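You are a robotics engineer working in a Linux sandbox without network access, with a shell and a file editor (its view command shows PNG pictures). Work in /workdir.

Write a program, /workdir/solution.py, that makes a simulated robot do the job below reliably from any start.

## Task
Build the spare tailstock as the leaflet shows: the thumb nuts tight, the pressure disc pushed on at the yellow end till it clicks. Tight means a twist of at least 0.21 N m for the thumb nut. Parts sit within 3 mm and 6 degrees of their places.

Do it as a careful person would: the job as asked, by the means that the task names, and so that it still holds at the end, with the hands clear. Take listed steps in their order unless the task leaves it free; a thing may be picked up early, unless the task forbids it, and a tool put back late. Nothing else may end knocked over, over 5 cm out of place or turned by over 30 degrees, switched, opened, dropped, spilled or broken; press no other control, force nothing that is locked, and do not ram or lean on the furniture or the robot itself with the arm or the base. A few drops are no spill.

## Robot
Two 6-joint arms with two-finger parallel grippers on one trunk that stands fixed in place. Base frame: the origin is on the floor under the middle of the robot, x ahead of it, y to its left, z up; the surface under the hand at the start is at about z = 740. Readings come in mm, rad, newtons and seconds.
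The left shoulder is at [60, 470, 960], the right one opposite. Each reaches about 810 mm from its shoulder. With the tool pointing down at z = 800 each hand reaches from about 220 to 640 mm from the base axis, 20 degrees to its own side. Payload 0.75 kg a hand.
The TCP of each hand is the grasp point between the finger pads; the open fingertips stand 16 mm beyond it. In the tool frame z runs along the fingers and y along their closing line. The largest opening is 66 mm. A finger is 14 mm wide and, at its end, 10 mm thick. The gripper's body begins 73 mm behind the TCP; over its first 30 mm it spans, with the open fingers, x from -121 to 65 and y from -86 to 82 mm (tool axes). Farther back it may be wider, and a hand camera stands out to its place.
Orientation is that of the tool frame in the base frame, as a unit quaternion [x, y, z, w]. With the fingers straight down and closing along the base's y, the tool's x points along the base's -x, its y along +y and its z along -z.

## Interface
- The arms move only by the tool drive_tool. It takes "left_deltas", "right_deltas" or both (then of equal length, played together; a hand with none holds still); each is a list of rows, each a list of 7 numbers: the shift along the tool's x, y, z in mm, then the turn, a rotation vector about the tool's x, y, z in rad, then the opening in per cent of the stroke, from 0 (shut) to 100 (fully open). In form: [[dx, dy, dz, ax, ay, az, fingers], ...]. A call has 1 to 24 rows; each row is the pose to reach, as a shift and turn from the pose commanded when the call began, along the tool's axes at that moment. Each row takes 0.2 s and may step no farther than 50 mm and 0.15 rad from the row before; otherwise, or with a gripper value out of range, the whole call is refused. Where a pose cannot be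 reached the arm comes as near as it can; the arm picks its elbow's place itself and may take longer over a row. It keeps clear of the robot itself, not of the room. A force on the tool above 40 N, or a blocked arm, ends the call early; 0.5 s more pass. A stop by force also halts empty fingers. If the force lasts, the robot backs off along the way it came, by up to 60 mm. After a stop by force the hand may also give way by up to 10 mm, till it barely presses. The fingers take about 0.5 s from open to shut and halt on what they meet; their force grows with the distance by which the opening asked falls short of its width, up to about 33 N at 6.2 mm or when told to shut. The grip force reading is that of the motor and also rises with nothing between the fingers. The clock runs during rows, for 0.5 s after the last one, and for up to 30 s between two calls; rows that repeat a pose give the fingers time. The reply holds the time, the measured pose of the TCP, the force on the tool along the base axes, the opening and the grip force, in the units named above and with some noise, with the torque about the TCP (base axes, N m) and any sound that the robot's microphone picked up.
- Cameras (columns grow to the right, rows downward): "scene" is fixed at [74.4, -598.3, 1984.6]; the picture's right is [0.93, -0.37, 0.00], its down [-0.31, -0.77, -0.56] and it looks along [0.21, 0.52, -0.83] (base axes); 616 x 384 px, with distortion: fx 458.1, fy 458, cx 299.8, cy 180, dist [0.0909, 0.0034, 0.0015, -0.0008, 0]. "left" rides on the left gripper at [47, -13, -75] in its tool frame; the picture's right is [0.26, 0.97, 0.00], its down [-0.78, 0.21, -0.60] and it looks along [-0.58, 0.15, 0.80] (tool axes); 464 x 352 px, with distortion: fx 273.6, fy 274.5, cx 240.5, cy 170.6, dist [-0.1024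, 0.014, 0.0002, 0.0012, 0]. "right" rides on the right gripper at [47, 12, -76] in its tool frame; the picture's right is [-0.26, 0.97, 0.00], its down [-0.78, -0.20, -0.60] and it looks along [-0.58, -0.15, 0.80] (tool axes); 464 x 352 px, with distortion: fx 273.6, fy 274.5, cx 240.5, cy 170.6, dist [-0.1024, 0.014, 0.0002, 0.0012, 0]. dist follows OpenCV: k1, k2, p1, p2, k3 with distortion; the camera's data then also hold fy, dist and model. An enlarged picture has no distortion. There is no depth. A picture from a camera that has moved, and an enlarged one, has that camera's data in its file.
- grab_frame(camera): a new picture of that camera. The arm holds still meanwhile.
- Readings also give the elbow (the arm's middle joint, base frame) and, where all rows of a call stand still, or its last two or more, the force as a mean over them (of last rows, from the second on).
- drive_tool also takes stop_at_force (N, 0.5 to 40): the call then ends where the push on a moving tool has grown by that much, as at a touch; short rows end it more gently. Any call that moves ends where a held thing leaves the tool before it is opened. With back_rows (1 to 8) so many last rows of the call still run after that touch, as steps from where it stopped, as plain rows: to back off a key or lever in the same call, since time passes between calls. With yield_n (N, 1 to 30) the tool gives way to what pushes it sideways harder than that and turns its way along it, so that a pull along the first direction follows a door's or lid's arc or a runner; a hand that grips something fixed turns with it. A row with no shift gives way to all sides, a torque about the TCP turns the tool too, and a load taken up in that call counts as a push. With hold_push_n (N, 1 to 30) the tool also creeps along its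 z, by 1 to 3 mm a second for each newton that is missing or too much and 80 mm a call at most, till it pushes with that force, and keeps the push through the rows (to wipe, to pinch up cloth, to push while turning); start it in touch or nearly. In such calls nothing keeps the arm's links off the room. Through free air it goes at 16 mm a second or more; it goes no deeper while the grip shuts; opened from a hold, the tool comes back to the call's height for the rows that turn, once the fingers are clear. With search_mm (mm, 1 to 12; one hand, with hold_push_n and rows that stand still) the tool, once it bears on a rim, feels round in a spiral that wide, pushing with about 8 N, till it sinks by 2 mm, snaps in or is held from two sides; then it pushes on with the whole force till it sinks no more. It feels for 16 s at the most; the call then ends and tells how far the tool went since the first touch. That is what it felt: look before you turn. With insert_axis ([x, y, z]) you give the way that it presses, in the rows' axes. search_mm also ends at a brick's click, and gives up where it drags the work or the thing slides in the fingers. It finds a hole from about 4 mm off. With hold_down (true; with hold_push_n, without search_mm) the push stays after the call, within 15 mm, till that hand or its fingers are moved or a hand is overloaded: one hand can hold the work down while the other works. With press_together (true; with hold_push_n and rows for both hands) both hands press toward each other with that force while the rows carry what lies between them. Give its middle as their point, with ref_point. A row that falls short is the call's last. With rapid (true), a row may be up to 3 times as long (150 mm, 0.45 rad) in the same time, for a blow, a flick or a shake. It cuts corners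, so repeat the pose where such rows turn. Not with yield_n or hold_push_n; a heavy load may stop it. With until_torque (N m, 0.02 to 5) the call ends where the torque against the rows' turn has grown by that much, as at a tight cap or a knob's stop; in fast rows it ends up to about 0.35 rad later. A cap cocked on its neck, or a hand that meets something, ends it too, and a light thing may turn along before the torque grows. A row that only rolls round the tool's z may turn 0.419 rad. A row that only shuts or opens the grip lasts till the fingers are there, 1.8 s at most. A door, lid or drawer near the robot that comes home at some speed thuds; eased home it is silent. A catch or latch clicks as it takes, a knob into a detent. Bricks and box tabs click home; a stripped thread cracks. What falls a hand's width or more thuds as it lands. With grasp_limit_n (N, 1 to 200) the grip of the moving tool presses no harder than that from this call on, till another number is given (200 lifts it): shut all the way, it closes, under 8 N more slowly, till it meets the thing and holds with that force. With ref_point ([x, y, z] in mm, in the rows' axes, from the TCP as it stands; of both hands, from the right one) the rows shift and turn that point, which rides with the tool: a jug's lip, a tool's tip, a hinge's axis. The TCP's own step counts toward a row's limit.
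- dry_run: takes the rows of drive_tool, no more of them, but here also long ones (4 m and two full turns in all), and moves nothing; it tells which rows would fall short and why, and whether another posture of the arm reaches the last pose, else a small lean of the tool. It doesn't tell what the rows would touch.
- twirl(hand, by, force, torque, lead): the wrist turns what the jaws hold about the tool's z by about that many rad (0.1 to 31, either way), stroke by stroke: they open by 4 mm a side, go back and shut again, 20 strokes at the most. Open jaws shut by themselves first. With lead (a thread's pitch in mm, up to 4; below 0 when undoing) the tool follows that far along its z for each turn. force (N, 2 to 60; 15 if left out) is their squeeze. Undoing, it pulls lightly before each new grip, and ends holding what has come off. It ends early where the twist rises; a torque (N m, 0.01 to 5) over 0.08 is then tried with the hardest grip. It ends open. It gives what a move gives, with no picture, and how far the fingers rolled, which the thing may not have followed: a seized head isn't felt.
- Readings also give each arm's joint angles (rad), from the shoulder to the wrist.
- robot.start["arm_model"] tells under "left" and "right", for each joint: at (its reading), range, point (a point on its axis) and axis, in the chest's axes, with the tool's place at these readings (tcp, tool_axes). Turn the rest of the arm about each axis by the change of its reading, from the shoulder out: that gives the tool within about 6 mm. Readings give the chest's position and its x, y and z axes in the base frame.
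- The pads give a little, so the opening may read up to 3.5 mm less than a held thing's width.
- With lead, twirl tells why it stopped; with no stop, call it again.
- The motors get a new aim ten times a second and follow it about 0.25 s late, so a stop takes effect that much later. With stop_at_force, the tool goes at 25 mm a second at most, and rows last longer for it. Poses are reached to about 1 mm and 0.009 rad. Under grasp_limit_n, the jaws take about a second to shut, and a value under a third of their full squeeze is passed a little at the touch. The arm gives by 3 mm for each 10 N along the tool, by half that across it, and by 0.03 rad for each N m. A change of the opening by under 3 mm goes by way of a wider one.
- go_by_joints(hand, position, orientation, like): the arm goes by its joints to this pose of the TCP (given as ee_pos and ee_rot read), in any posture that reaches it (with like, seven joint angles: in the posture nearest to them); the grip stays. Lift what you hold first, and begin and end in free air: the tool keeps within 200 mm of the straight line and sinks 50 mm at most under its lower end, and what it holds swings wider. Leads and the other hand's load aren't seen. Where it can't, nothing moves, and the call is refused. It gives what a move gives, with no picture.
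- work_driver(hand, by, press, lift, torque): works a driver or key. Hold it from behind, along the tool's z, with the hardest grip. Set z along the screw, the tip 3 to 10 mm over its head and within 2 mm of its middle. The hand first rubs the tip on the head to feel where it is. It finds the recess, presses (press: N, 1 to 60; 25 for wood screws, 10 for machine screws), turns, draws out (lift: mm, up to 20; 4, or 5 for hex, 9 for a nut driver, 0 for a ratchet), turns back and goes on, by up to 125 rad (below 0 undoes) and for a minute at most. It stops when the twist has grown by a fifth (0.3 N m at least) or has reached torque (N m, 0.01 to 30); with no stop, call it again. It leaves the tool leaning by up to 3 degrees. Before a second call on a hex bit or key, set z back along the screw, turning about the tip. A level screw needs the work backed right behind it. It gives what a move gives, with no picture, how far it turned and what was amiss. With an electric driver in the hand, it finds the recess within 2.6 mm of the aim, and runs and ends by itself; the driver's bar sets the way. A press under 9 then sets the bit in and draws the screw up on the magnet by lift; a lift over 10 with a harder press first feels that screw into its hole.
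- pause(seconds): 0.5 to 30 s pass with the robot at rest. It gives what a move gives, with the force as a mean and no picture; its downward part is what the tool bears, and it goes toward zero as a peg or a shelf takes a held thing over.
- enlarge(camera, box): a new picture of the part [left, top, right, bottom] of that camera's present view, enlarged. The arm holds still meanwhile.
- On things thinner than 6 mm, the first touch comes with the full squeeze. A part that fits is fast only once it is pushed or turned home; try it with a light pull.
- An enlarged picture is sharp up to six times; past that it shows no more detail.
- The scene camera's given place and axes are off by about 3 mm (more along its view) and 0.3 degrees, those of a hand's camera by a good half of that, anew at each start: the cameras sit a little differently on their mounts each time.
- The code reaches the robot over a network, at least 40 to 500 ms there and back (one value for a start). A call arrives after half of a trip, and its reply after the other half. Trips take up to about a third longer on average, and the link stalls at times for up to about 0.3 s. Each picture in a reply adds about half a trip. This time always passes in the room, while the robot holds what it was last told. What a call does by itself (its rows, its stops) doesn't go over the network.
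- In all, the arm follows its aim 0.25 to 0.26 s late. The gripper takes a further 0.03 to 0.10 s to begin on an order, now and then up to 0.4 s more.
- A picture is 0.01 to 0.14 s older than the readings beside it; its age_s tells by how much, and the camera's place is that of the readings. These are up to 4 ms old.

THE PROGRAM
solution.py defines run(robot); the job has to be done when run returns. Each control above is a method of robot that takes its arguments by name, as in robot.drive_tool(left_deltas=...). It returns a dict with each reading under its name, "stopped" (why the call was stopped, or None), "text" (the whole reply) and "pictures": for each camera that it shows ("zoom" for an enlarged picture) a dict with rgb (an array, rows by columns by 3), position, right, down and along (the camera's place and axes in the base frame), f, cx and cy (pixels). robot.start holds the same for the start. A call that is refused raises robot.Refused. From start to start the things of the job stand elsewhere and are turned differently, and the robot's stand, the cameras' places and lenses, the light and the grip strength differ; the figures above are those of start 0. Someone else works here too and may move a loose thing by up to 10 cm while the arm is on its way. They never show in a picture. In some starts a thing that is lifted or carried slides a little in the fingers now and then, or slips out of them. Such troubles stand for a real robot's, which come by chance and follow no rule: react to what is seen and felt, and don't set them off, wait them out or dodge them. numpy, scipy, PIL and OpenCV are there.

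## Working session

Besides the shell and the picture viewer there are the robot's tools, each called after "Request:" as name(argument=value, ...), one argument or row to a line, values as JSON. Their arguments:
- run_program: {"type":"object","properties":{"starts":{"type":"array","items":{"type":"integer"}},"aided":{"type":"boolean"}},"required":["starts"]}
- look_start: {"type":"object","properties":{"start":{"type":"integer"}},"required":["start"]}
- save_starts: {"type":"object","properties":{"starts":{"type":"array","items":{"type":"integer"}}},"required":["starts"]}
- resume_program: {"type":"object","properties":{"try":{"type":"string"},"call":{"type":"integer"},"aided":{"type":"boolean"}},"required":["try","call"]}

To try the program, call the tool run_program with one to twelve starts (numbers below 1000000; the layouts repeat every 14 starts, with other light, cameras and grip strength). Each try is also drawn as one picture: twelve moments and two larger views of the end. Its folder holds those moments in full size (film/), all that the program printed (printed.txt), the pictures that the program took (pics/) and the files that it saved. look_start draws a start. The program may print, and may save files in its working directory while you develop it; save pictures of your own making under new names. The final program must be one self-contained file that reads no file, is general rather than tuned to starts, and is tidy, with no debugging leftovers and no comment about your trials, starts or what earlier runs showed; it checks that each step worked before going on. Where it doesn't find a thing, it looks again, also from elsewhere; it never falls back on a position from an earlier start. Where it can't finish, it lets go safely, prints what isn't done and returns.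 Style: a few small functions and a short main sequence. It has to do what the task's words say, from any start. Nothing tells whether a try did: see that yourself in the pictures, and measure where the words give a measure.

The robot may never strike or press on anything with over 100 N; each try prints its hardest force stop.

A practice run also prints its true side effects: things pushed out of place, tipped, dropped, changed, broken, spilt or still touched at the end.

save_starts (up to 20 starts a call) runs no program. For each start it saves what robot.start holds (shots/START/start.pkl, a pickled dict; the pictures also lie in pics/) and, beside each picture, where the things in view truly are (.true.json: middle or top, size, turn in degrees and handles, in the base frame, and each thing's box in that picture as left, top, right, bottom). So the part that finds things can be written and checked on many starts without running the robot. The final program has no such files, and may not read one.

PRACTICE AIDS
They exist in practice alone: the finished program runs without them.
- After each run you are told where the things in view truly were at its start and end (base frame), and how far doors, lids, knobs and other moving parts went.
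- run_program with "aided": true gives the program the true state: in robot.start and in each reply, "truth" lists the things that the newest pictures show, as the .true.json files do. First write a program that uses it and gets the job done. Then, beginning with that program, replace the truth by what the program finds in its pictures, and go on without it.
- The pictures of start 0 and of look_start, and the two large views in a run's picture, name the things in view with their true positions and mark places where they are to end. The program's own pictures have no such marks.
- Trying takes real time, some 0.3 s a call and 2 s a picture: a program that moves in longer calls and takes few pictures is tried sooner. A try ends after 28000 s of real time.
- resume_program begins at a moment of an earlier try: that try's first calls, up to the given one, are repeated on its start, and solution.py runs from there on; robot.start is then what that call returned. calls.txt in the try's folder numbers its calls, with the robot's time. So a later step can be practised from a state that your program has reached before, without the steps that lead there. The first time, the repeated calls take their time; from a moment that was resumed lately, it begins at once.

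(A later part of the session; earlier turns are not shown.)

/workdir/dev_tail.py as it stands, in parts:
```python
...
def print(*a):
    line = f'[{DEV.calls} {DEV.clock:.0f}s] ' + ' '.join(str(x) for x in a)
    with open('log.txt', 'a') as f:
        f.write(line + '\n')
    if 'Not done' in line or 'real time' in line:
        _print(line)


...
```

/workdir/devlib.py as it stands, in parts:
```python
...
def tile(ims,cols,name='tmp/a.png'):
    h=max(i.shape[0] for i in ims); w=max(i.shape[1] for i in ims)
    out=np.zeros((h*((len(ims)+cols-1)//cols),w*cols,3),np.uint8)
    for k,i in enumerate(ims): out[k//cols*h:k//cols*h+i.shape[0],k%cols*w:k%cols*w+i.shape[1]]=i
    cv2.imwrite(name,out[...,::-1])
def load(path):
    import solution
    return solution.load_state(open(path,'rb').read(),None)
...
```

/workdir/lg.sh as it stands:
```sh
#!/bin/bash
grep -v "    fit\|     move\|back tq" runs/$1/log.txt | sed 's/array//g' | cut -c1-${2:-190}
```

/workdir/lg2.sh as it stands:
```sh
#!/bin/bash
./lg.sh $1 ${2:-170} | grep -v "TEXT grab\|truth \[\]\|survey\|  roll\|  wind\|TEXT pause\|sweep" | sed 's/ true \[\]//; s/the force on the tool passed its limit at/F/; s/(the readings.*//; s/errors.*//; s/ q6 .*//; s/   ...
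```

```bash
cd /workdir; ls runs | tail -30; ./lg2.sh 032_start6 200 | tail -70
```

```text
030_start210
030_start212
030_start213
030_start214
030_start215
030_start217
030_start218
030_start221
030_start222
030_start9
031_start210
031_start215
031_start221
031_start222
031_start224
031_start4
031_start6
031_start8
032_start0
032_start10
032_start11
032_start12
032_start13
032_start2
032_start3
032_start4
032_start5
032_start6
032_start7
032_start8
[81 185s] SLIPPED shell from [397. 103. 853.] at [398. 103. 837.] w 51.1 rows 6
[89 194s] confirm True shell odd [397. 100. 779.] [396. 102. 778.] [0.03 0.03 1. ]
[89 194s] search [398. 103. 740.] [('shell', (([396., 102., 778.]), 1.0))]
[92 205s] confirm True shell odd [396. 102. 782.] [394. 103. 781.] [0. 0. 1.]
[92 205s] inspect shell left [396. 102. 778.] -> [(([394.1, 103.1, 781.3]), 1.0)]
[92 205s] take shell left at [394. 103. 781.] tool z [ 0. 0. -1.] cost 2.0 legs 1 w 37.2 relay None
[97 226s] taken True width 37.3 of 37.2
[100 230s] SEATED leave True [-0.4 0.09 -0.02 0.01 -0.01 -0.37] tool [ 1.32 -2.53 66.11]
[100 230s] ===== 3 a lower shell real 372 
[103 236s] confirm True shell [295. 458. 750.] [294. 458. 750.] [0. 0. 1.]
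[103 236s] inspect shell left [294. 457. 750.] -> [(([293.7, 457.5, 750.4]), 1.0)]
[103 236s] take shell left at [294. 458. 750.] tool z [-0.17 -0.03 -0.98] cost 2.1 legs 1 w 37.2 relay None
[109 251s] taken True width 37.0 of 37.2
[115 262s] INJECT shell near [387. 202. 813.]
[116 264s] SLIPPED shell from [399. 200. 819.] at [399. 201. 820.] w 51.0 rows 6
[124 272s] confirm True shell odd [394. 202. 784.] [395. 201. 781.] [-0.54 -0.06 0.84]
[124 272s] search [399. 201. 740.] [('shell', (([395., 201., 781.]), 0.8))]
[127 282s] confirm False shell [397. 203. 766.] [397. 204. 766.] [0. 0. 1.]
[128 282s] confirm True shell odd [396. 202. 783.] [395. 203. 781.] [-0.02 0.01 1. ]
[128 282s] inspect shell left [395. 201. 781.] -> [(([395.7, 201.4, 782.8]), 1.0)]
[128 282s] take shell left at [396. 201. 783.] tool z [-0.02 0. -1. ] cost 2.1 legs 1 w 37.2 relay None
[133 300s] taken True width 36.9 of 37.2
[136 304s] SEATED leave True [ 0.2 0.4 0.66 0.42 0.53 -0. ] tool [-2.52 0.65 66.45]
[136 304s] ===== 4 the spindle real 509 
[138 311s] inspect spindle left [576. 197. 773.] -> [(([576.8, 196.3, 773.1]), -0.0)]
[138 311s] take spindle left at [577. 196. 773.] tool z [ 0.3 -0.29 -0.91] cost 2.8 legs 1 w 20 relay None
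[143 321s] taken True width 19.5 of 20
[152 336s] mounted True [-0.11 -1.23 0.14 -0.33 -0.32 -0.35] tool [-0.12 9.06 8.94]
[155 342s] SEATED leave True [-0.34 -1.47 0.42 -0.32 -0.2 -0.39] tool [-0.18 15.39 49.91]
[155 342s] ===== 5 an upper shell real 578 
[161 365s] confirm True shell [416. -96. 750.] [416. -97. 750.] [ 0. 0. -1.]
[161 365s] inspect shell right [408. -90. 750.] -> [(([414.5, -98.8, 750.3]), -1.0)]
[161 365s] take shell right at [414. -99. 750.] tool z [ 0. -0. -1.] cost 5.5 legs 2 w 34.3 relay [290. -20. 761.]
[166 388s] taken True width 34.4 of 34.3
[167 390s] INJECT shell near [323. -39. 847.]
[168 392s] SLIPPED shell from [415. -97. 797.] at [292. -19. 844.] w 48.2 rows 10
[176 402s] confirm True shell [370. -63. 750.] [370. -64. 750.] [-0. 0. -1.]
[176 402s] search [292. -19. 740.] [('shell', (([370., -64., 750.]), -1.0))]
[182 431s] confirm True shell [371. -64. 750.] [371. -65. 750.] [ 0. -0. -1.]
[182 431s] inspect shell left [370. -64. 750.] -> [(([369.2, -64.8, 750.4]), -1.0)]
[182 431s] take shell left at [369. -65. 750.] tool z [ 0.09 -0.24 -0.97] cost 5.9 legs 1 w 34.3 relay None
[187 463s] taken True width 34.7 of 34.3
[202 498s] mounted True [-0.03 -0.44 2.35 -0.45 -0.09 -0.14] tool [-0.09 -3. 3.67]
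[205 504s] SEATED leave True [-0.14 -0.99 1.99 -0.33 -0.08 0.03] tool [-0.24 -8.98 55.4 ]
[205 504s] ===== 6 an upper shell real 959 
[212 534s] confirm True shell [ 597. -190. 750.] [ 596. -190. 750.] [-0. 0. -1.]
[212 534s] inspect shell right [ 587. -185. 750.] -> [(([ 596.2, -189.8, 750.4]), -1.0)]
[216 554s] confirm True shell [ 597. -189. 750.] [ 596. -189. 750.] [-0. -0. -1.]
[216 554s] inspect shell right [ 596. -190. 750.] -> [(([ 596. , -189.1, 750.4]), -1.0)]
[216 554s] take shell right at [ 596. -189. 750.] tool z [ 0.24 0.08 -0.97] cost 7.9 legs 2 w 37.2 relay [300. -30. 761.]
[221 577s] taken True width 36.9 of 37.2
[236 623s] confirm True shell [303. -28. 750.] [303. -28. 750.] [-0. -0. -1.] true [([295., -29., 750.])]
[236 623s] inspect shell left [300. -29. 750.] -> [(([301.8, -28.1, 750.4]), -1.0)]
[236 623s] take shell left at [302. -28. 750.] tool z [-0.08 -0.04 -1. ] cost 5.2 legs 2 w 37.2 relay [280. 300. 761.]
[241 641s] taken True width 36.8 of 37.2
[252 672s] confirm True shell [281. 300. 750.] [281. 299. 750.] [ 0. 0. -1.] true [([276., 298., 750.])]
[252 672s] inspect shell left [281. 299. 750.] -> [(([280.1, 299.7, 750.4]), -1.0)]
[252 672s] take shell left at [280. 300. 750.] tool z [-0. 0. -1.] cost 3.0 legs 1 w 34.3 relay None
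[257 688s] taken True width 34.4 of 34.3
[260 695s] INJECT shell near [391. 205. 836.]
[261 699s] SLIPPED shell from [394. 201. 863.] at [397. 199. 847.] w 48.2 rows 5
[264 702s] truth [('bearing half', [390.0, 101.0, 782.0], 90.0, 0), ('bearing half', [390.0, 100.0, 803.0], 90.0, 180), ('bearing half', [390.0, 200.0, 782.0], 90.0, 0), ('bearing half', [389.0, 200
[307 799s] search [397. 199. 740.] [('shell', (([390., 211., 817.]), -0.7))]
[310 839s] inspect shell left [390. 211. 817.] -> []
[351 941s] search [390. 211. 817.] [('shell', None)]
[393 1056s] search [390. 211. 817.] [('shell', None)]
[435 1176s] search [390. 211. 817.] [('shell', None)]
[477 1294s] search [390. 211. 817.] [('shell', None)]
[477 1294s] Stopped: found no part for it that can be picked up. Not done: an upper shell, a cap, a cap, a thumb nut, a thumb nut, a thumb nut, a thumb nut, the pressure disc
[478 1294s] real time 2431
```

```bash
cd /workdir; cat t37.py devlib.py ov.py; ls runs/032_start6/p0{26,27,30,31}*.pkl; ./lg.sh 032_start6 | sed -n '/^\[261/,/^\[312/p' | cut -c1-200 | head -40
```

```text
"""replay find on a stored hand view: run kind n1 n2 ...  (all lying things of the kind near the view are forgotten)"""
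import sys
from devlib import *
import solution as S
S.print=lambda *a:None
S.confirmed=lambda b,v,t:True
def replay(run,kname,n,forget=True,upset=True,verbose=True):
    kind=getattr(S,kname)
    b=load(f'runs/{run}/s{n:04d}.state'); side,p,truth=pickle.load(open(f'runs/{run}/p{n:04d}.pkl','rb'))
    S.DEV.bench=b
    if not hasattr(b,'upset'):
        b.upset=set()
        for t in b.things: t.odd=False
    if upset: b.upset.add(kind)
    b.decoys=[]; arm=b.arms[side=='right']
    spot=S.on_level(S.frame_of(p),S.lens_of(p),[[232,150]],TABLE)[0]
    if forget is True:
        for t in b.lying(kind):
            if norm(t.centre-spot)<200: t.local=None
    if not b.missing(kind):
        if not b.lying(kind): return None
        far=max(b.lying(kind),key=lambda t:norm(t.centre-spot)); far.local=None
    view,top=S.View(p,arm.camera),S.from_above([p],arm.camera,spot[:2]-190,spot[:2]+190)
    log=[]; f0=S.fit; g0=S.guesses; ideas=[]
    def g(*a):
        for x in g0(*a): ideas.append(x); yield x
    def f(view,body,others,enough=.45,search=True):
        r=f0(view,body,others,enough,search)
        if enough==2: log.append(r)
        return r
    ev=S.evidence_for(b,top,kind)
    S.fit,S.guesses=f,g; t0=time.time()
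    found=S.find(b,top,kind,view); S.fit,S.guesses=f0,g0
    R=sorted([(r.share+i[0]/2-i[2]/10,r.share,r.seen,i[0],i[2],apply(r.pose,kind.centre).round(),r.pose[2,:3].round(2)) for r,i in zip(log,ideas)],key=lambda x:-x[0])
    if verbose:
        print(run,n,len(ideas),'ideas %.1fs'%(time.time()-t0),'found',[(t.centre.round(),t.odd) for t in found])
        for x in R[:verbose+3]: print('    %.2f share %.2f/%d score %.2f %s'%x[:5],*x[5:])
    return b,view,top,ev,found,R,truth
if __name__=='__main__':
    ims=[]
    for n in sys.argv[3:]:
        b,view,top,ev,found,R,truth=replay(sys.argv[1],sys.argv[2],int(n))
        ims+= [draw(view,[(t.kind,t.pose) for t in found]), np.uint8(np.dstack([ev.clip(0,1)*255]*3)*.6+top.rgb.clip(0,255)*.4)]
    tile(ims,4)
from lib import *
import pickle,glob,time,json
np.set_printoptions(precision=2,suppress=True,linewidth=170)
def draw(view,solids,scale=1,colour=(255,0,0),img=None):
    im=cv2.resize(np.uint8(view.rgb.clip(0,255)),None,fx=scale,fy=scale,interpolation=cv2.INTER_CUBIC) if img is None else img
    for i,(s,T) in enumerate(solids):
        try: e=view.edges(s,T,solids[:i]+solids[i+1:],T[:3,3],step=3)
        except Exception as ex: continue
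        for p in e.pixel:
            u,v=((p+.5)*scale).astype(int)
            im[v:v+1+(scale>1.9),u:u+1+(scale>1.9)]=colour
    return im
def tile(ims,cols,name='tmp/a.png'):
    h=max(i.shape[0] for i in ims); w=max(i.shape[1] for i in ims)
    out=np.zeros((h*((len(ims)+cols-1)//cols),w*cols,3),np.uint8)
    for k,i in enumerate(ims): out[k//cols*h:k//cols*h+i.shape[0],k%cols*w:k%cols*w+i.shape[1]]=i
    cv2.imwrite(name,out[...,::-1])
def load(path):
    import solution
    return solution.load_state(open(path,'rb').read(),None)
def pic(path):
    d=json.load(open(path[:-4]+'.json')); d['rgb']=cv2.imread(path)[...,::-1].copy(); return d
import sys,cv2,numpy as np,glob
d='runs/'+sys.argv[1]
ims=[]
for n in sys.argv[2:]:
    n=str(min((int(f[-8:-4]) for f in glob.glob(d+'/o*.jpg')),key=lambda k:abs(k-int(n))))
    im=cv2.imread(f'{d}/o{int(n):04d}.jpg'); cv2.putText(im,n,(5,20),0,.7,(0,255,255),2); ims.append(im)
cols=2 if len(ims)<=4 else 3
if len(ims)>4: ims=[cv2.resize(i,None,fx=.75,fy=.75,interpolation=cv2.INTER_AREA) for i in ims]
h=max(i.shape[0] for i in ims); w=max(i.shape[1] for i in ims)
out=np.zeros((h*((len(ims)+cols-1)//cols),w*min(cols,len(ims)),3),np.uint8)
for k,i in enumerate(ims): out[k//cols*h:k//cols*h+i.shape[0],k%cols*w:k%cols*w+i.shape[1]]=i
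cv2.imwrite('tmp/a.png',out)
runs/032_start6/p0260.pkl
runs/032_start6/p0268.pkl
runs/032_start6/p0270.pkl
runs/032_start6/p0272.pkl
runs/032_start6/p0274.pkl
runs/032_start6/p0276.pkl
runs/032_start6/p0310.pkl
runs/032_start6/p0312.pkl
runs/032_start6/p0314.pkl
runs/032_start6/p0316.pkl
runs/032_start6/p0318.pkl
[261 699s] SLIPPED shell from [394. 201. 863.] at [397. 199. 847.] w 48.2 rows 5
[263 702s] TEXT grab_frame ['taken']
[264 702s] TEXT grab_frame ['taken']
[264 702s]   truth [('bearing half', [390.0, 101.0, 782.0], 90.0, 0), ('bearing half', [390.0, 100.0, 803.0], 90.0, 180), ('bearing half', [390.0, 200.0, 782.0], 90.0, 0), ('bearing half', [
[307 799s] survey pla[397 150] spi[572 154] nut[ 312 -172] cap[ 447 -163] cap[384  10] she[390 211]F dis[561  37]S nut[255   2]S nut[ 218 -114] nut[ 304 -304] nut[ 316 -156]S missing []
[307 799s] search [397. 199. 740.] [('shell', (([390., 211., 817.]), -0.7))]
[310 839s] inspect shell left [390. 211. 817.] -> []
[351 941s] survey pla[397 150] spi[573 155] nut[ 313 -172] cap[ 448 -163] cap[385  10] dis[562  37]S nut[255   2]S nut[ 218 -114] nut[ 305 -304] nut[ 316 -155]S missing ['shell']
[351 941s] search [390. 211. 817.] [('shell', None)]
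[393 1056s] survey pla[397 150] spi[573 155] nut[ 313 -172] cap[ 448 -163] cap[385  10] dis[562  37]S nut[256   2]S nut[ 225 -123] nut[ 304 -304] nut[ 316 -155]S missing ['shell']
[393 1056s] search [390. 211. 817.] [('shell', None)]
[435 1176s] survey pla[397 150] spi[573 154] nut[ 313 -172] cap[ 448 -163] cap[385  10] dis[562  37]S nut[255   2]S nut[ 226 -123] nut[ 304 -304] nut[ 316 -155]S missing ['shell']
[435 1176s] search [390. 211. 817.] [('shell', None)]
[477 1294s] survey pla[398 150] spi[574 155] nut[ 313 -172] cap[ 448 -163] cap[385  10] dis[562  37]S nut[256   2]S nut[ 227 -123] nut[ 304 -304] nut[ 317 -155]S missing ['shell']
[477 1294s] search [390. 211. 817.] [('shell', None)]
[477 1294s] Stopped: found no part for it that can be picked up. Not done: an upper shell, a cap, a cap, a thumb nut, a thumb nut, a thumb nut, a thumb nut, the pressure disc
[478 1294s] real time 2431ls: cannot access 'runs/032_start6/p030*.pkl': No such file or directory
```

```bash
cd /workdir; export OMP_NUM_THREADS=1 OPENBLAS_NUM_THREADS=1; python3 t37.py 032_start6 SHELL 268 310 312 314
```

```text
032_start6 268 3 ideas 4.2s found []
    0.70 share 0.60/55 score 0.40 True [396. 199. 798.] [ 0.06 -0.07 -1.  ]
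    0.66 share 0.57/76 score 0.39 True [392. 202. 810.] [-0.08 -0.11 -0.99]
    0.66 share 0.56/62 score 0.40 True [394. 202. 804.] [-0.12 -0.06 -0.99]
032_start6 310 26 ideas 10.3s found [(array([400., 198., 802.]), True)]
    0.84 share 0.70/69 score 0.48 True [400. 198. 802.] [-0.16  0.09 -0.98]
    0.73 share 0.59/102 score 0.50 True [397. 201. 800.] [-0.1   0.12 -0.99]
    0.73 share 0.70/224 score 0.25 True [398. 192. 809.] [-0.9  -0.24 -0.36]
    0.69 share 0.56/118 score 0.46 True [396. 202. 805.] [-0.1   0.07 -0.99]
032_start6 312 3 ideas 5.4s found []
    0.74 share 0.65/58 score 0.39 True [397. 200. 799.] [ 0.05  0.15 -0.99]
    0.66 share 0.58/61 score 0.38 True [392. 205. 813.] [-0.07 -0.05 -1.  ]
    0.65 share 0.56/52 score 0.38 True [394. 203. 805.] [-0.13 -0.1  -0.99]
032_start6 314 3 ideas 4.4s found []
    0.79 share 0.68/46 score 0.41 True [396. 203. 803.] [-0.05 -0.03 -1.  ]
    0.71 share 0.60/51 score 0.41 True [394. 203. 806.] [-0.08 -0.02 -1.  ]
    0.62 share 0.52/54 score 0.40 True [393. 203. 813.] [-0.09 -0.06 -0.99]
```

View /workdir/tmp/a.png

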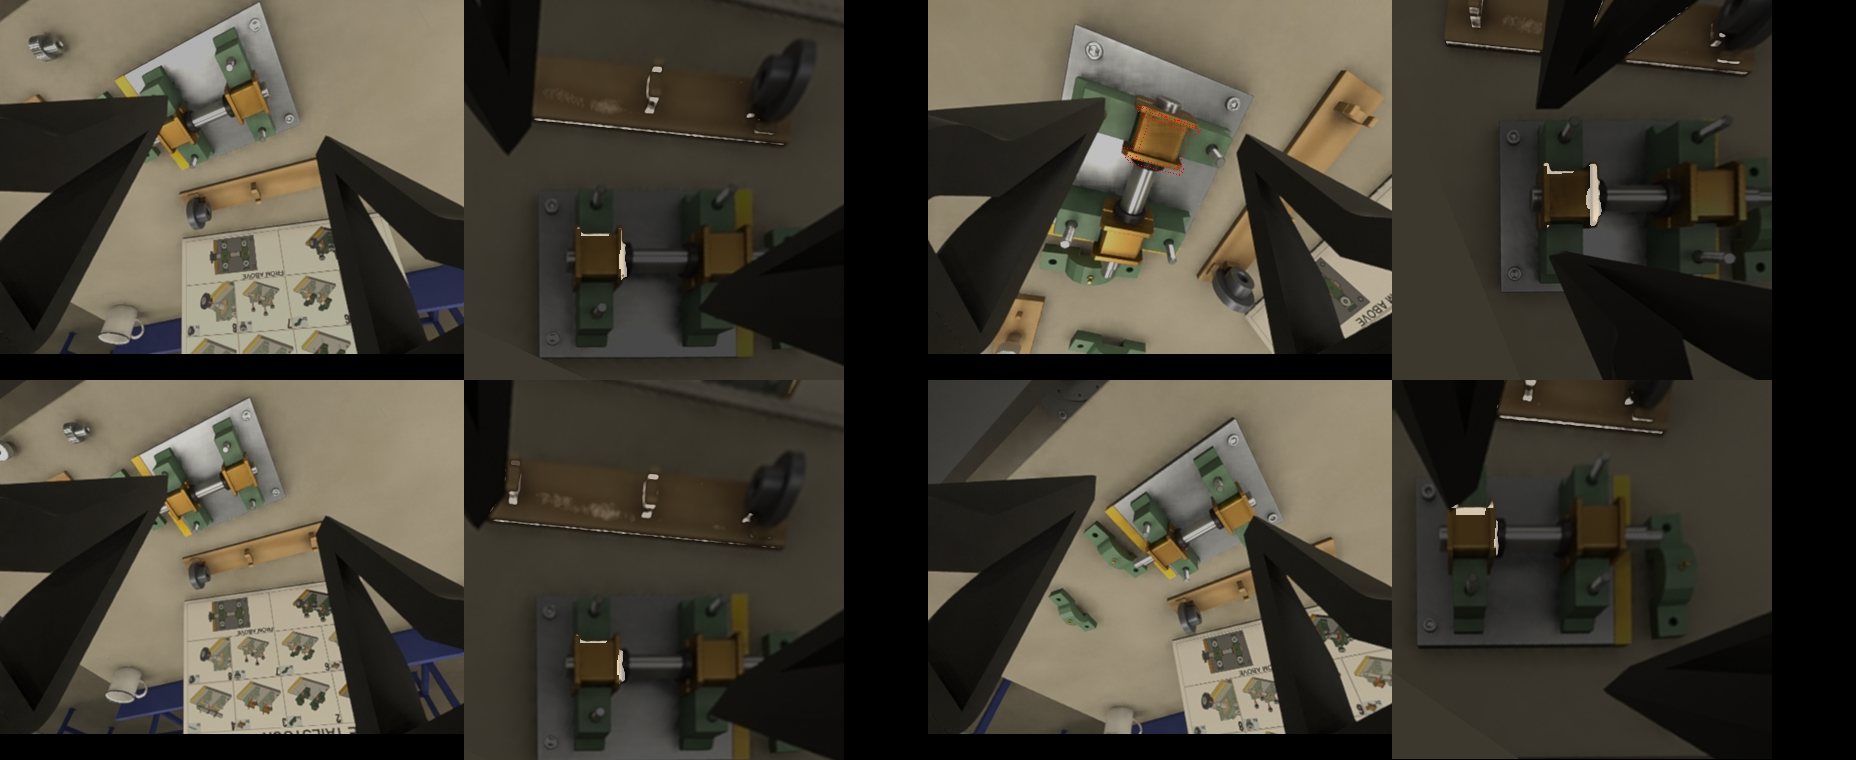

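```bash
cd /workdir; for s in 3 7; do echo "#### $s"; ./lg2.sh 032_start$s 170 | tac | sed '/=====/q' | tac | grep -v "confirm False" | head -32; done
```

```text
#### 3
[545 1642s] ===== 8 a cap real 3152 
[551 1668s] confirm True cap odd [526. -30. 755.] [525. -30. 755.] [-0.02 1. 0.02] true [([521., -31., 754.])]
[551 1668s] inspect cap right [523. -28. 754.] -> [(([525.5, -30.6, 755.7]), 0.0)]
[551 1668s] take cap right at [525. -31. 756.] tool z [ 0.07 0.18 -0.98] cost 12.1 legs 3 w 13.7 relay [ 451. -206. 749.]
[556 1690s] taken True width 14.0 of 13.7
[560 1698s] INJECT cap near [ 449. -199. 777.]
[561 1700s] SLIPPED cap from [ 435. -253. 773.] at [ 437. -255. 768.] w 27.5 rows 5
[564 1702s] truth [('bearing cap', [440.0, 99.0, 817.0], -90.0, 0), ('bearing cap', [440.0, -206.0, 763.0], -32.0, 29)]
[569 1712s] confirm True cap [ 456. -213. 759.] [ 457. -213. 759.] [-0. 0. 1.] true [([ 450., -212., 759.])]
[569 1712s] search [ 437. -255. 740.] [('cap', (([ 457., -213., 759.]), 1.0))]
[572 1722s] confirm True cap [ 457. -213. 759.] [ 457. -213. 759.] [-0. 0. 1.] true [([ 450., -212., 759.])]
[572 1722s] inspect cap right [ 457. -213. 759.] -> [(([ 456.9, -212.8, 758.7]), 1.0)]
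[572 1722s] take cap right at [ 457. -213. 759.] tool z [-0. 0. -1.] cost 4.1 legs 2 w 28 relay [330. 0. 740.]
[577 1741s] taken True width 27.7 of 28
[578 1743s] INJECT cap near [392. -79. 828.]
[579 1747s] SLIPPED cap from [ 457. -213. 805.] at [382. -57. 841.] w 41.7 rows 25
[582 1750s] truth [('bearing cap', [440.0, 99.0, 817.0], -90.0, 0), ('bearing cap', [395.0, -104.0, 759.0], 7.0, 0)]
[587 1756s] confirm True cap [ 400. -104. 759.] [ 400. -104. 759.] [0. 0. 1.] true [([ 395., -104., 759.])]
[587 1756s] search [382. -57. 740.] [('cap', (([ 400., -104., 759.]), 1.0))]
[590 1770s] confirm True cap [ 399. -105. 759.] [ 399. -105. 759.] [-0. 0. 1.] true [([ 395., -104., 759.])]
[590 1770s] inspect cap right [ 400. -104. 759.] -> [(([ 399.4, -104.3, 758.7]), 1.0)]
[593 1785s] confirm True cap [ 401. -104. 759.] [ 400. -104. 759.] [0. 0. 1.] true [([ 395., -104., 759.])]
[593 1785s] search [ 399. -104. 759.] [('cap', (([ 400., -104., 759.]), 1.0))]
[596 1801s] confirm True cap [ 400. -103. 759.] [ 400. -104. 759.] [ 0. -0. 1.] true [([ 395., -104., 759.])]
[596 1801s] inspect cap right [ 400. -104. 759.] -> [(([ 399.7, -103.8, 758.7]), 1.0)]
[640 1916s] search [ 400. -104. 759.] [('cap', (([375., -82., 794.]), -0.1))]
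[642 1930s] inspect cap right [375. -82. 794.] -> []
[647 1951s] confirm True cap [ 400. -104. 759.] [ 400. -104. 759.] [ 0. -0. 1.] true [([ 395., -104., 759.])]
[647 1951s] search [375. -82. 794.] [('cap', (([ 400., -104., 759.]), 1.0))]
[650 1966s] confirm True cap [ 400. -104. 759.] [ 400. -104. 759.] [0. 0. 1.] true [([ 395., -104., 759.])]
[650 1966s] inspect cap right [ 400. -104. 759.] -> [(([ 399.9, -104. , 758.7]), 1.0)]
[693 2079s] search [ 400. -104. 759.] [('cap', (([384., -59., 767.]), -0.9))]
#### 7
[317 785s] ===== 8 a cap real 1337 
[324 811s] confirm True cap odd [ 635. -225. 759.] [ 633. -225. 758.] [-0. 0. 1.] true [([ 631., -231., 759.])]
[324 811s] inspect cap right [ 636. -225. 759.] -> [(([ 633.5, -225.4, 757.9]), 1.0)]
[324 811s] take cap right at [ 633. -225. 758.] tool z [ 0.24 -0.1 -0.96] cost 9.3 legs 2 w 28 relay [330. 60. 740.]
[329 828s] taken True width 29.7 of 28
[344 869s] confirm True cap [332. 63. 759.] [333. 63. 759.] [0. 0. 1.] true [([330., 58., 759.])]
[344 869s] inspect cap left [332. 62. 759.] -> [(([332.4, 62.6, 758.8]), 1.0)]
[344 869s] take cap left at [332. 63. 759.] tool z [ 0. -0. -1.] cost 2.6 legs 1 w 28 relay None
[349 889s] taken True width 27.7 of 28
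[351 894s] INJECT cap near [441. 237. 893.]
[352 899s] SLIPPED cap from [332. 62. 805.] at [444. 256. 894.] w 41.7 rows 29
[355 902s] truth [('bearing cap', [539.0, 187.0, 766.0], -180.0, 93), ('bearing cap', [441.0, 149.0, 817.0], 90.0, 0)]
[359 906s] confirm True cap odd [539. 194. 768.] [540. 194. 767.] [ 0.22 -0.98 -0.05] true [([539., 187., 766.])]
[359 906s] search [444. 256. 740.] [('cap', (([540., 194., 767.]), -0.0))]
[362 932s] confirm True cap odd [540. 195. 766.] [540. 195. 766.] [ 0.21 -0.98 -0.05] true [([539., 187., 766.])]
[362 932s] inspect cap left [540. 194. 767.] -> [(([540.4, 193.9, 766.4]), -0.0)]
[362 932s] take cap left at [540. 194. 766.] tool z [-0.38 -0.04 -0.92] cost 19.6 legs 3 w 13.7 relay [434. -29. 749.]
[367 963s] taken True width 13.6 of 13.7
[380 996s] confirm True cap [436. -32. 759.] [436. -33. 759.] [-0. 0. 1.] true [([435., -39., 759.])]
[380 996s] inspect cap right [441. -42. 763.] -> [(([436.9, -34.9, 758.5]), 1.0)]
[383 1012s] confirm True cap [438. -34. 759.] [438. -35. 758.] [-0. 0. 1.] true [([435., -39., 759.])]
[383 1012s] inspect cap right [437. -35. 759.] -> [(([436.7, -35.5, 758.1]), 1.0)]
[383 1012s] take cap right at [437. -35. 758.] tool z [ 0.27 0.21 -0.94] cost 5.4 legs 2 w 28 relay [330. 60. 740.]
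[388 1030s] taken True width 27.6 of 28
[401 1063s] confirm True cap [331. 61. 759.] [331. 61. 759.] [ 0. -0. 1.] true [([329., 56., 759.])]
[401 1063s] inspect cap left [330. 62. 759.] -> [(([331. , 61.5, 758.8]), 1.0)]
[401 1063s] take cap left at [331. 61. 759.] tool z [ 0. -0. -1.] cost 2.6 legs 1 w 28 relay None
[406 1081s] taken True width 27.5 of 28
[407 1083s] INJECT cap near [443. 244. 893.]
[408 1086s] SLIPPED cap from [331. 62. 806.] at [443. 255. 893.] w 41.5 rows 11
[411 1089s] truth [('bearing cap', [426.0, 195.0, 802.0], -90.0, 31), ('bearing cap', [441.0, 149.0, 817.0], 90.0, 0)]
[415 1093s] confirm True cap odd [429. 200. 797.] [427. 201. 802.] [-0.52 -0. 0.86] true [([426., 195., 802.])]
```

```bash
cd /workdir; for s in 8; do echo "#### $s"; ./lg2.sh 032_start$s 170 | tac | sed '/=====/q' | tac | grep -v "confirm False" | grep -v "TEXT drive" | awk '/STOPPED/{n++; if(n>6) next} {print}' | head -50; done
```

```text
#### 8
[548 1332s] ===== 10 a thumb nut real 2567 
[555 1368s] inspect nut right [ 241. -143. 754.] -> [(([ 233.7, -141.7, 753.5]), 1.0)]
[555 1368s] take nut right at [ 234. -142. 754.] tool z [-0.08 0.02 -1. ] cost 4.1 legs 2 w 27.2 relay [360. 0. 740.]
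[560 1387s] taken True width 27.0 of 27.2
[561 1389s] INJECT nut near [359. 10. 843.]
[562 1394s] SLIPPED nut from [ 234. -141. 801.] at [359. 1. 789.] w 40.8 rows 19
[565 1396s] truth [('thumb nut', [435.0, 200.0, 825.0], -50.0, 0), ('thumb nut', [402.0, -55.0, 753.0], 25.0, 0), ('thumb nut', [348.0, -9.0, 753.0], 123.0, 0), ('thumb
[573 1415s] confirm True nut [350. -9. 754.] [349. -7. 753.] [0. 0. 1.] true [([348., -9., 753.])]
[573 1415s] search [359. 1. 740.] [('nut', (([349., -7., 753.]), 1.0))]
[576 1432s] confirm True nut [350. -9. 754.] [350. -10. 754.] [0. 0. 1.] true [([348., -9., 753.])]
[576 1432s] inspect nut left [349. -7. 753.] -> [(([349.6, -9.4, 753.5]), 1.0)]
[576 1432s] take nut left at [350. -9. 754.] tool z [ 0. 0. -1.] cost 2.1 legs 1 w 27.2 relay None
[581 1457s] taken True width 27.1 of 27.2
[586 1465s] INJECT nut near [348. 198. 849.]
[587 1468s] SLIPPED nut from [348. 197. 869.] at [346. 200. 854.] w 40.9 rows 5
[590 1471s] truth [('thumb nut', [435.0, 200.0, 825.0], -50.0, 0), ('thumb nut', [402.0, -55.0, 753.0], 25.0, 0), ('thumb nut', [345.0, 200.0, 833.0], -158.0, 0), ('thu
[595 1477s] confirm True nut [191. 122. 754.] [190. 124. 754.] [-0. -1. -0.]
[595 1477s] search [346. 200. 740.] [('nut', (([190., 124., 754.]), -0.0))]
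[602 1522s] confirm True nut [ 321. -184. 763.] [ 320. -186. 763.] [ 0. -0. 1.] true [([ 321., -185., 762.])]
[602 1522s] inspect nut right [ 322. -184. 762.] -> [(([ 321.4, -185.9, 762.5]), 1.0)]
[602 1522s] take nut right at [ 321. -186. 763.] tool z [-0.08 -0.02 -1. ] cost 4.1 legs 2 w 27.2 relay [360. 0. 740.]
[607 1565s] taken True width 26.6 of 27.2
[620 1602s] confirm True nut [361. 1. 754.] [360. 2. 754.] [0. 0. 1.] true [([358., 1., 753.])]
[620 1602s] inspect nut left [360. 0. 754.] -> [(([359.4, 1.7, 753.5]), 1.0)]
[620 1602s] take nut left at [359. 2. 753.] tool z [ 0. -0. -1.] cost 2.1 legs 1 w 27.2 relay None
[625 1625s] taken True width 27.2 of 27.2
[633 1639s] STOPPED drive_tool stopped in row 5 (left hand): F 46 N 
[634 1641s] STOPPED drive_tool stopped in row 4 (left hand): F 43 N 
[635 1643s] STOPPED drive_tool stopped in row 7 (left hand): F 40 N 
[636 1645s] STOPPED drive_tool stopped in row 5 (left hand): F 40 N 
[637 1647s] STOPPED drive_tool stopped in row 7 (left hand): F 40 N 
[638 1649s] STOPPED drive_tool stopped in row 6 (left hand): F 40 N 
[665 1688s] mounted False [ 3.53 -1.7 34.94 -1.66 -2.38 -0.34] tool [ 4.13 -0.73 51.75]
[676 1708s] confirm True nut [359. 2. 754.] [358. 2. 754.] [ 0. -0. 1.] true [([357., 2., 753.])]
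[676 1708s] inspect nut left [359. 2. 753.] -> [(([357.4, 2. , 753.5]), 1.0)]
[676 1708s] take nut left at [357. 2. 753.] tool z [-0. -0. -1.] cost 2.1 legs 1 w 27.2 relay None
[681 1730s] taken True width 26.2 of 27.2
[721 1791s] mounted False [ 3.43 -1.95 35.12 -1.85 -2.47 -0.24] tool [ 3.26 -1.35 51.4 ]
[732 1810s] confirm True nut [358. 3. 754.] [358. 3. 754.] [ 0. -0. 1.] true [([356., 3., 753.])]
[732 1810s] inspect nut left [358. 3. 754.] -> [(([356.9, 2.3, 753.5]), 1.0)]
[732 1810s] take nut left at [357. 2. 753.] tool z [-0. -0. -1.] cost 2.1 legs 1 w 27.2 relay None
[737 1832s] taken True width 26.5 of 27.2
[776 1891s] mounted False [ 3.37 -3.58 35.31 -2.17 -2.01 -0.05] tool [ 2.68 -3.32 51.92]
[787 1912s] confirm True nut [358. 3. 754.] [358. 3. 754.] [ 0. -0. 1.] true [([356., 2., 753.])]
[787 1912s] inspect nut left [357. 2. 753.] -> [(([356.9, 1.9, 753.5]), 1.0)]
[787 1912s] take nut left at [357. 2. 753.] tool z [-0. -0. -1.] cost 2.1 legs 1 w 27.2 relay None
[793 1937s] taken True width 26.6 of 27.2
[832 1996s] mounted False [ 2.67 -3.21 35.36 -1.84 -1.81 0.21] tool [ 2.51 -2.73 51.74]
[843 2017s] confirm True nut [358. 0. 754.] [358. -1. 754.] [ 0. -0. 1.] true [([356., 0., 753.])]
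[843 2017s] inspect nut left [357. 1. 754.] -> [(([357.4, -0.7, 753.5]), 1.0)]
```

```bash
cd /workdir; export OMP_NUM_THREADS=1 OPENBLAS_NUM_THREADS=1; cat t34.py; ls runs/032_start3/s059*; python3 t37.py 032_start8 NUT 594; python3 ov.py 032_start3 589 >/dev/null; cp tmp/a.png tmp/b.png;  python3 t37.py 032_start8 NUT 594 >/dev/null
```

```text
import sys
from devlib import *
import solution as S
b=load('runs/031_start224/s0068.state')
b2=load('runs/031_start224/s0070.state')
for t in b2.known(S.BLOCK): print(t.centre,t.pose[:3,:3],t.parent)
t=b2.lying(S.BLOCK)[0]
cloud=b2.cloud(but=t)
for arm in b2.arms:
  for g in S.grips(S.BLOCK):
    tools,rolls=S.askew(arm,t.pose@S.BLOCK.symmetries@g.pose,g)
    c=S.strain(arm,tools,g.width+10,.3)
    for k in range(2):
        if c[k]<1000: print(arm.side,g.width,tools[k][:3,2],tools[k][:3,3].round(),round(c[k],1),[round(float(S.gap(cloud,S.backed(tools[k],o),g.width+10)),1) for o in (0,20,40,60)])
for r,o in ((0,0),(1,0),(1,1)):
    m=S.plan(b2,t,S.BLOCKS[1],r,o); print(m.cost,m.legs)
runs/032_start3/s0590.state
runs/032_start3/s0592.state
runs/032_start3/s0593.state
runs/032_start3/s0595.state
runs/032_start3/s0596.state
runs/032_start3/s0598.state
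032_start8 594 33 ideas 9.1s found [(array([347., 201., 834.]), True)]
    0.89 share 0.83/43 score 0.32 True [347. 201. 834.] [ 0.01 -0.    1.  ]
    0.88 share 0.82/39 score 0.32 True [349. 199. 827.] [ 0. -0.  1.]
    0.72 share 0.69/13 score 0.26 True [562. 227. 755.] [-0.94 -0.21  0.28]
    0.71 share 0.60/11 score 0.22 False [557. 107. 763.] [ 0. -0. -1.]
```

View /workdir/tmp/a.png

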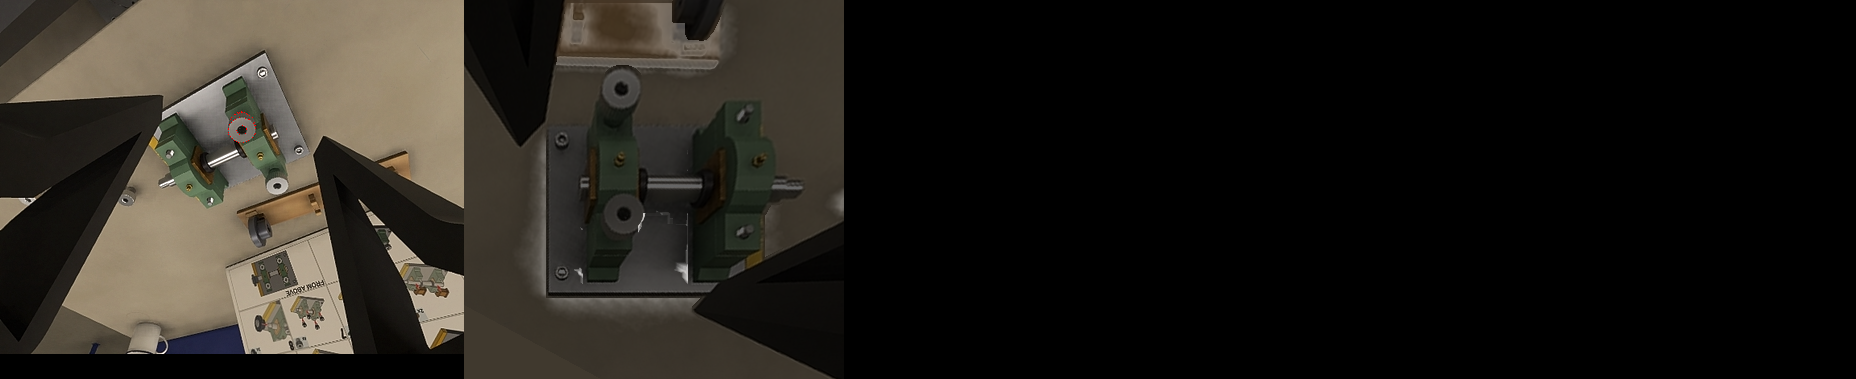

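View /workdir/tmp/b.png

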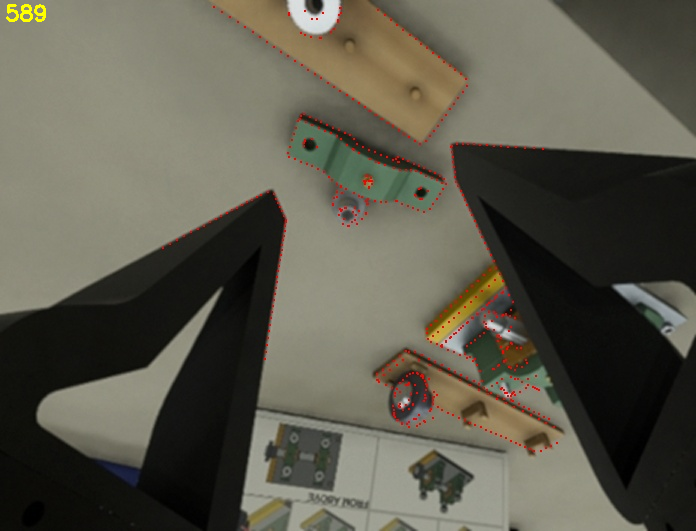

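```bash
cd /workdir; export OMP_NUM_THREADS=1 OPENBLAS_NUM_THREADS=1; cat > t40.py <<'E'
from devlib import *
ims=[]
for run,n in (('032_start8',594),('032_start8',595),('032_start7',415),('032_start7',418)):
    fs=sorted(glob.glob(f'runs/{run}/p0*.pkl'),key=lambda f:abs(int(f[-8:-4])-n))
    side,p,truth=pickle.load(open(fs[0],'rb')); ims.append(p['rgb']); print(fs[0],load(fs[0].replace('/p0','/s0').replace('.pkl','.state')).front)
for run in ('032_start5','032_start10','032_start12','032_start13'):
    ims.append(cv2.imread(f'runs/{run}/end.png')[...,::-1])
    ims[-1]=cv2.resize(ims[-1],(464,290))
tile(ims,4)
E
python3 t40.py; for s in 5 10; do ./lg2.sh 032_start$s 170 | tac | sed '/=====/q' | tac | grep -v "confirm False" | head -16; done
```

```text
runs/032_start8/p0594.pkl 207
runs/032_start8/p0595.pkl 207
runs/032_start7/p0415.pkl 257
runs/032_start7/p0418.pkl 257
[112 282s] ===== 1 a block real 380 
[115 288s] confirm True block odd [448. 269. 766.] [448. 268. 768.] [-0.08 -0.72 -0.69] true [([446., 266., 769.])]
[115 288s] inspect block left [448. 268. 769.] -> [(([448.4, 267.6, 767.7]), -0.7)]
[118 297s] confirm True block odd [448. 269. 766.] [447. 269. 766.] [ 0.09 0.73 -0.68] true [([446., 266., 769.])]
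[118 297s] search [448. 268. 768.] [('block', (([447., 269., 766.]), -0.7))]
[121 307s] confirm True block odd [449. 268. 767.] [448. 268. 767.] [-0.09 -0.72 -0.69] true [([446., 266., 769.])]
[121 307s] inspect block left [447. 269. 766.] -> [(([447.5, 268.2, 766.5]), -0.7)]
[124 317s] confirm True block odd [448. 269. 766.] [447. 269. 765.] [ 0.08 0.73 -0.68] true [([446., 266., 769.])]
[124 317s] search [448. 268. 766.] [('block', (([447., 269., 765.]), -0.7))]
[127 327s] confirm True block odd [448. 269. 768.] [449. 268. 768.] [-0.09 -0.72 -0.69] true [([446., 266., 769.])]
[127 327s] inspect block left [447. 269. 765.] -> [(([448.5, 268.2, 767.7]), -0.7)]
[164 429s] search [448. 268. 768.] [('block', (([441., 279., 795.]), -0.7))]
[167 451s] inspect block left [441. 279. 795.] -> []
[204 549s] search [441. 279. 795.] [('block', None)]
[242 660s] search [441. 279. 795.] [('block', (([450., 280., 800.]), -0.6))]
[245 682s] inspect block left [450. 280. 800.] -> []
[86 189s] ===== 1 a block real 322 
[90 198s] confirm True block odd [419. 161. 761.] [421. 160. 757.] [-0.04 -0.02 -1. ] true [([423., 163., 761.])]
[90 198s] inspect block left [420. 162. 758.] -> [(([420.8, 160.7, 756.6]), -1.0)]
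[93 209s] confirm True block [418. 162. 761.] [418. 163. 761.] [ 0. -0. -1.] true [([423., 163., 761.])]
[93 209s] search [421. 161. 757.] [('block', (([418., 163., 761.]), -1.0))]
[96 220s] confirm True block odd [418. 161. 760.] [420. 160. 756.] [ 0.03 0.03 -1. ] true [([423., 163., 761.])]
[96 220s] inspect block left [418. 163. 761.] -> [(([420.4, 160.3, 756.8]), -1.0)]
[99 232s] confirm True block odd [411. 161. 789.] [413. 162. 780.] [-0.65 0.2 -0.73] true [([423., 163., 761.])]
[99 232s] search [420. 160. 757.] [('block', (([413., 162., 780.]), -0.7))]
[102 245s] confirm True block odd [418. 160. 765.] [421. 159. 758.] [-0.04 -0.02 -1. ] true [([423., 163., 761.])]
[102 245s] inspect block left [413. 162. 780.] -> [(([420.9, 159.9, 757.6]), -1.0)]
[105 260s] confirm True block odd [411. 159. 792.] [414. 162. 784.] [-0.66 0.26 -0.71] true [([423., 163., 761.])]
[105 260s] search [421. 160. 758.] [('block', (([414., 162., 784.]), -0.7))]
[107 278s] inspect block left [414. 162. 784.] -> []
[153 405s] search [414. 162. 784.] [('block', None)]
[201 540s] search [414. 162. 784.] [('block', None)]
```

View /workdir/tmp/a.png

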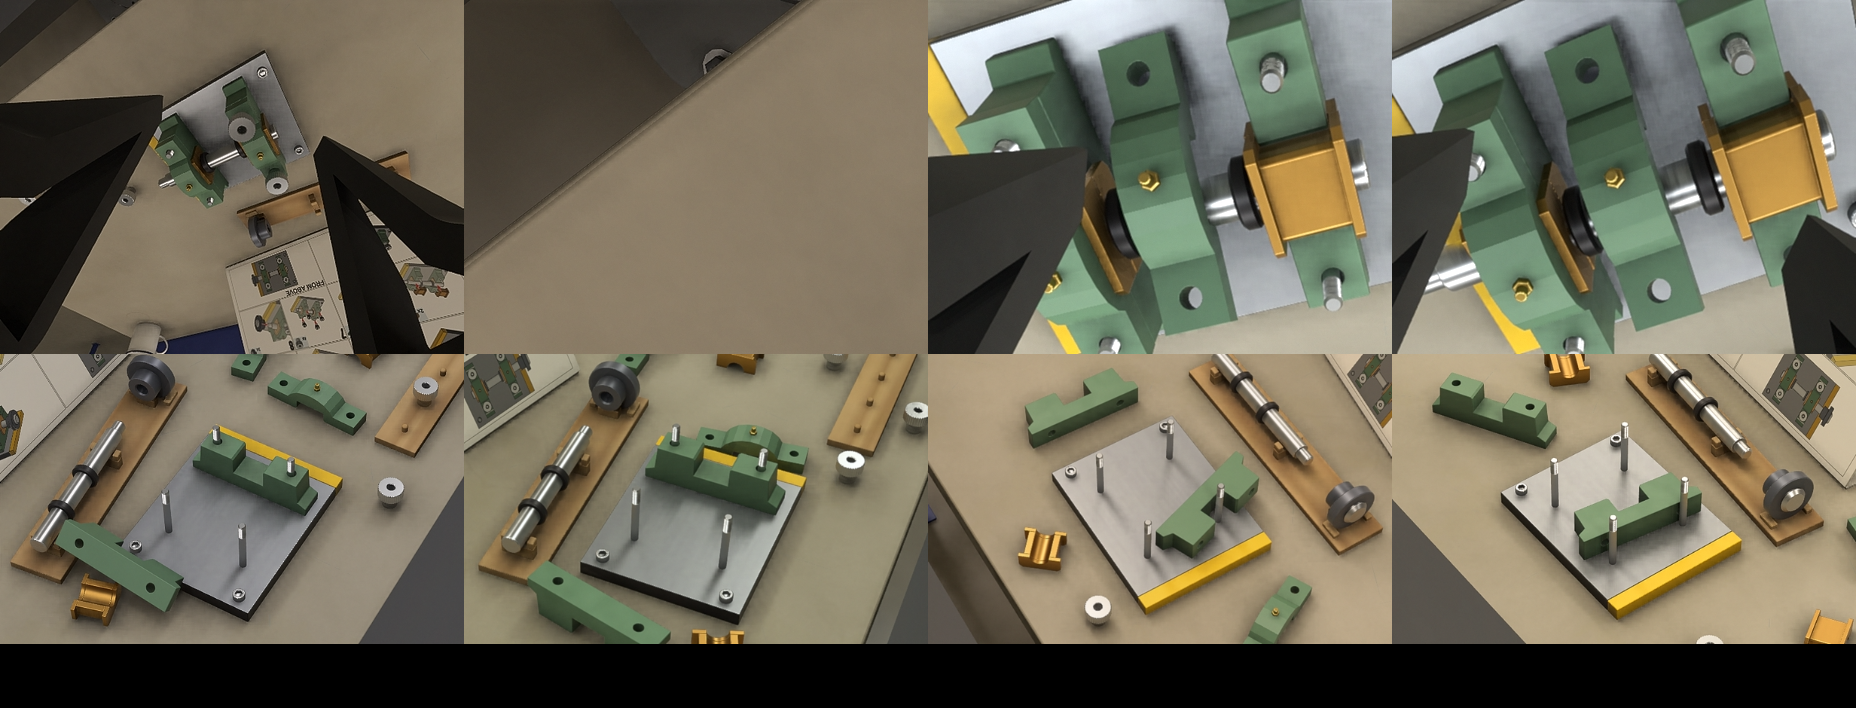

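```bash
cd /workdir; for s in 11 2; do echo "#### $s"; ./lg2.sh 032_start$s 150 | grep -v "confirm\|TEXT\|truth\|SLIPPED" | awk '/=====/{hdr=$0; buf=""; n=0; next} {buf=buf"\n"$0} /STOPPED/{ if(hdr){print hdr; hdr=""}; m=split(buf,a,"\n"); if(m>2) for(i=(m>5?m-4:2);i<m;i++) print a[i]; print $0; buf=""}' | head -70; done
```

```text
#### 11
[141 340s] ===== 5 an upper shell real 485 
[147 362s] inspect shell right [ 416. -299. 750.] -> [(([ 406.9, -286.5, 750.4]), -1.0)]
[147 362s] take shell right at [ 407. -287. 750.] tool z [ 0.03 -0.42 -0.91] cost 5.2 legs 1 w 34.3 relay None
[152 391s] taken True width 34.7 of 34.3
[166 431s] STOPPED drive_tool stopped in row 16 (right hand): F 40 N 
[322 909s] ===== 7 a cap real 1582 
[342 962s] search [ 474. -303. 740.] [('cap', (([ 463., -335., 759.]), 1.0))]
[345 980s] inspect cap right [ 463. -335. 759.] -> [(([ 463.5, -333. , 758.8]), 1.0)]
[345 980s] take cap right at [ 463. -333. 759.] tool z [-0.41 -0.49 -0.77] cost 6.0 legs 1 w 28 relay None
[350 1004s] taken True width 27.6 of 28
[364 1042s] STOPPED drive_tool stopped in row 16 (right hand): F 40 N 
[366 1046s] STOPPED drive_tool stopped in row 5 (right hand): F 40 N 
[377 1068s] STOPPED drive_tool stopped in row 16 (right hand): F 40 N 
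[379 1072s] STOPPED drive_tool stopped in row 3 (right hand): F 40 N 
[380 1074s] STOPPED drive_tool stopped in row 3 (right hand): F 40 N 
[398 1116s] STOPPED drive_tool stopped in row 17 (right hand): F 40 N 
[400 1120s] STOPPED drive_tool stopped in row 5 (right hand): F 40 N 
#### 2
[366 865s] ===== 9 a thumb nut real 1627 
[465 1200s] taken True width 26.5 of 27.2
[479 1241s] inspect nut left [331. 160. 754.] -> [(([332.3, 160.5, 753.5]), 1.0)]
[479 1241s] take nut left at [332. 161. 754.] tool z [ 0.17 0. -0.98] cost 4.3 legs 1 w 27.2 relay None
[484 1267s] taken True width 26.3 of 27.2
[508 1315s] STOPPED drive_tool stopped in row 5 (left hand): the held thing left the tool; the commanded pose is now the measured one
[862 2866s] taken True width 27.0 of 27.2
[876 2904s] inspect nut left [331. 163. 754.] -> [(([330. , 161.6, 753.5]), 1.0)]
[876 2904s] take nut left at [330. 162. 754.] tool z [ 0.17 0.01 -0.98] cost 4.4 legs 1 w 27.2 relay None
[882 2928s] taken True width 26.7 of 27.2
[892 2946s] STOPPED drive_tool stopped in row 7 (left hand): F 40 N 
[893 2950s] STOPPED drive_tool stopped in row 15 (left hand): F 40 N 
[895 2952s] STOPPED drive_tool stopped in row 2 (left hand): F 40 N 
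[897 2955s] STOPPED drive_tool stopped in row 6 (left hand): F 40 N 
[899 2958s] STOPPED drive_tool stopped in row 3 (left hand): F 40 N 
[900 2960s] STOPPED drive_tool stopped in row 3 (left hand): F 40 N 
[901 2961s] STOPPED drive_tool stopped in row 4 (left hand): F 40 N 
[902 2962s] STOPPED drive_tool stopped in row 4 (left hand): F 40 N 
[906 2967s] STOPPED drive_tool stopped in row 3 (left hand): F 40 N 
[907 2968s] STOPPED drive_tool stopped in row 3 (left hand): F 40 N 
[908 2970s] STOPPED drive_tool stopped in row 3 (left hand): F 40 N 
[909 2971s] STOPPED drive_tool stopped in row 3 (left hand): F 40 N 
[914 2978s] STOPPED drive_tool stopped in row 6 (left hand): F 40 N 
[916 2982s] STOPPED drive_tool stopped in row 4 (left hand): F 40 N 
[918 2986s] STOPPED drive_tool stopped in row 4 (left hand): F 40 N 
[920 2990s] mounted False [ 8.02 -6.47 22.45 -4.43 -5.42 0.03] tool [ 7.37 -5.98 32.88]
[921 2990s] STOPPED drive_tool stopped in row 2 (left hand): F 40 N 
[922 2992s] STOPPED drive_tool stopped in row 3 (left hand): F 40 N 
[927 3001s] STOPPED drive_tool stopped in row 4 (left hand): F 40 N 
[928 3002s] STOPPED drive_tool stopped in row 6 (left hand): F 44 N 
[946 3083s] taken True width 26.4 of 27.2
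[959 3117s] inspect nut left [301. 2. 754.] -> [(([297.8, 1.7, 753.5]), 1.0)]
[959 3117s] take nut left at [298. 2. 754.] tool z [-0.08 -0.15 -0.98] cost 4.4 legs 1 w 27.2 relay None
[965 3143s] taken True width 26.8 of 27.2
[973 3159s] STOPPED drive_tool stopped in row 5 (left hand): F 40 N 
[993 3202s] mounted True [-0.06 -0.07 7.92 -0.15 -0.26 -0.14] tool [ 1.27 -1.08 18.35]
[994 3204s] STOPPED drive_tool stopped in row 3 (left hand): the torque grew by the amount asked; the commanded pose is now the measured one
[1055 3316s] STOPPED drive_tool stopped in row 9 (left hand): the arm was blocked (hand on something outside); the commanded pose is now the measured 
[1057 3318s] STOPPED drive_tool stopped in row 5 (left hand): F 40 N 
[1058 3320s] STOPPED drive_tool stopped in row 4 (left hand): F 40 N 
[1063 3327s] STOPPED drive_tool stopped in row 3 (left hand): F 40 N 
```

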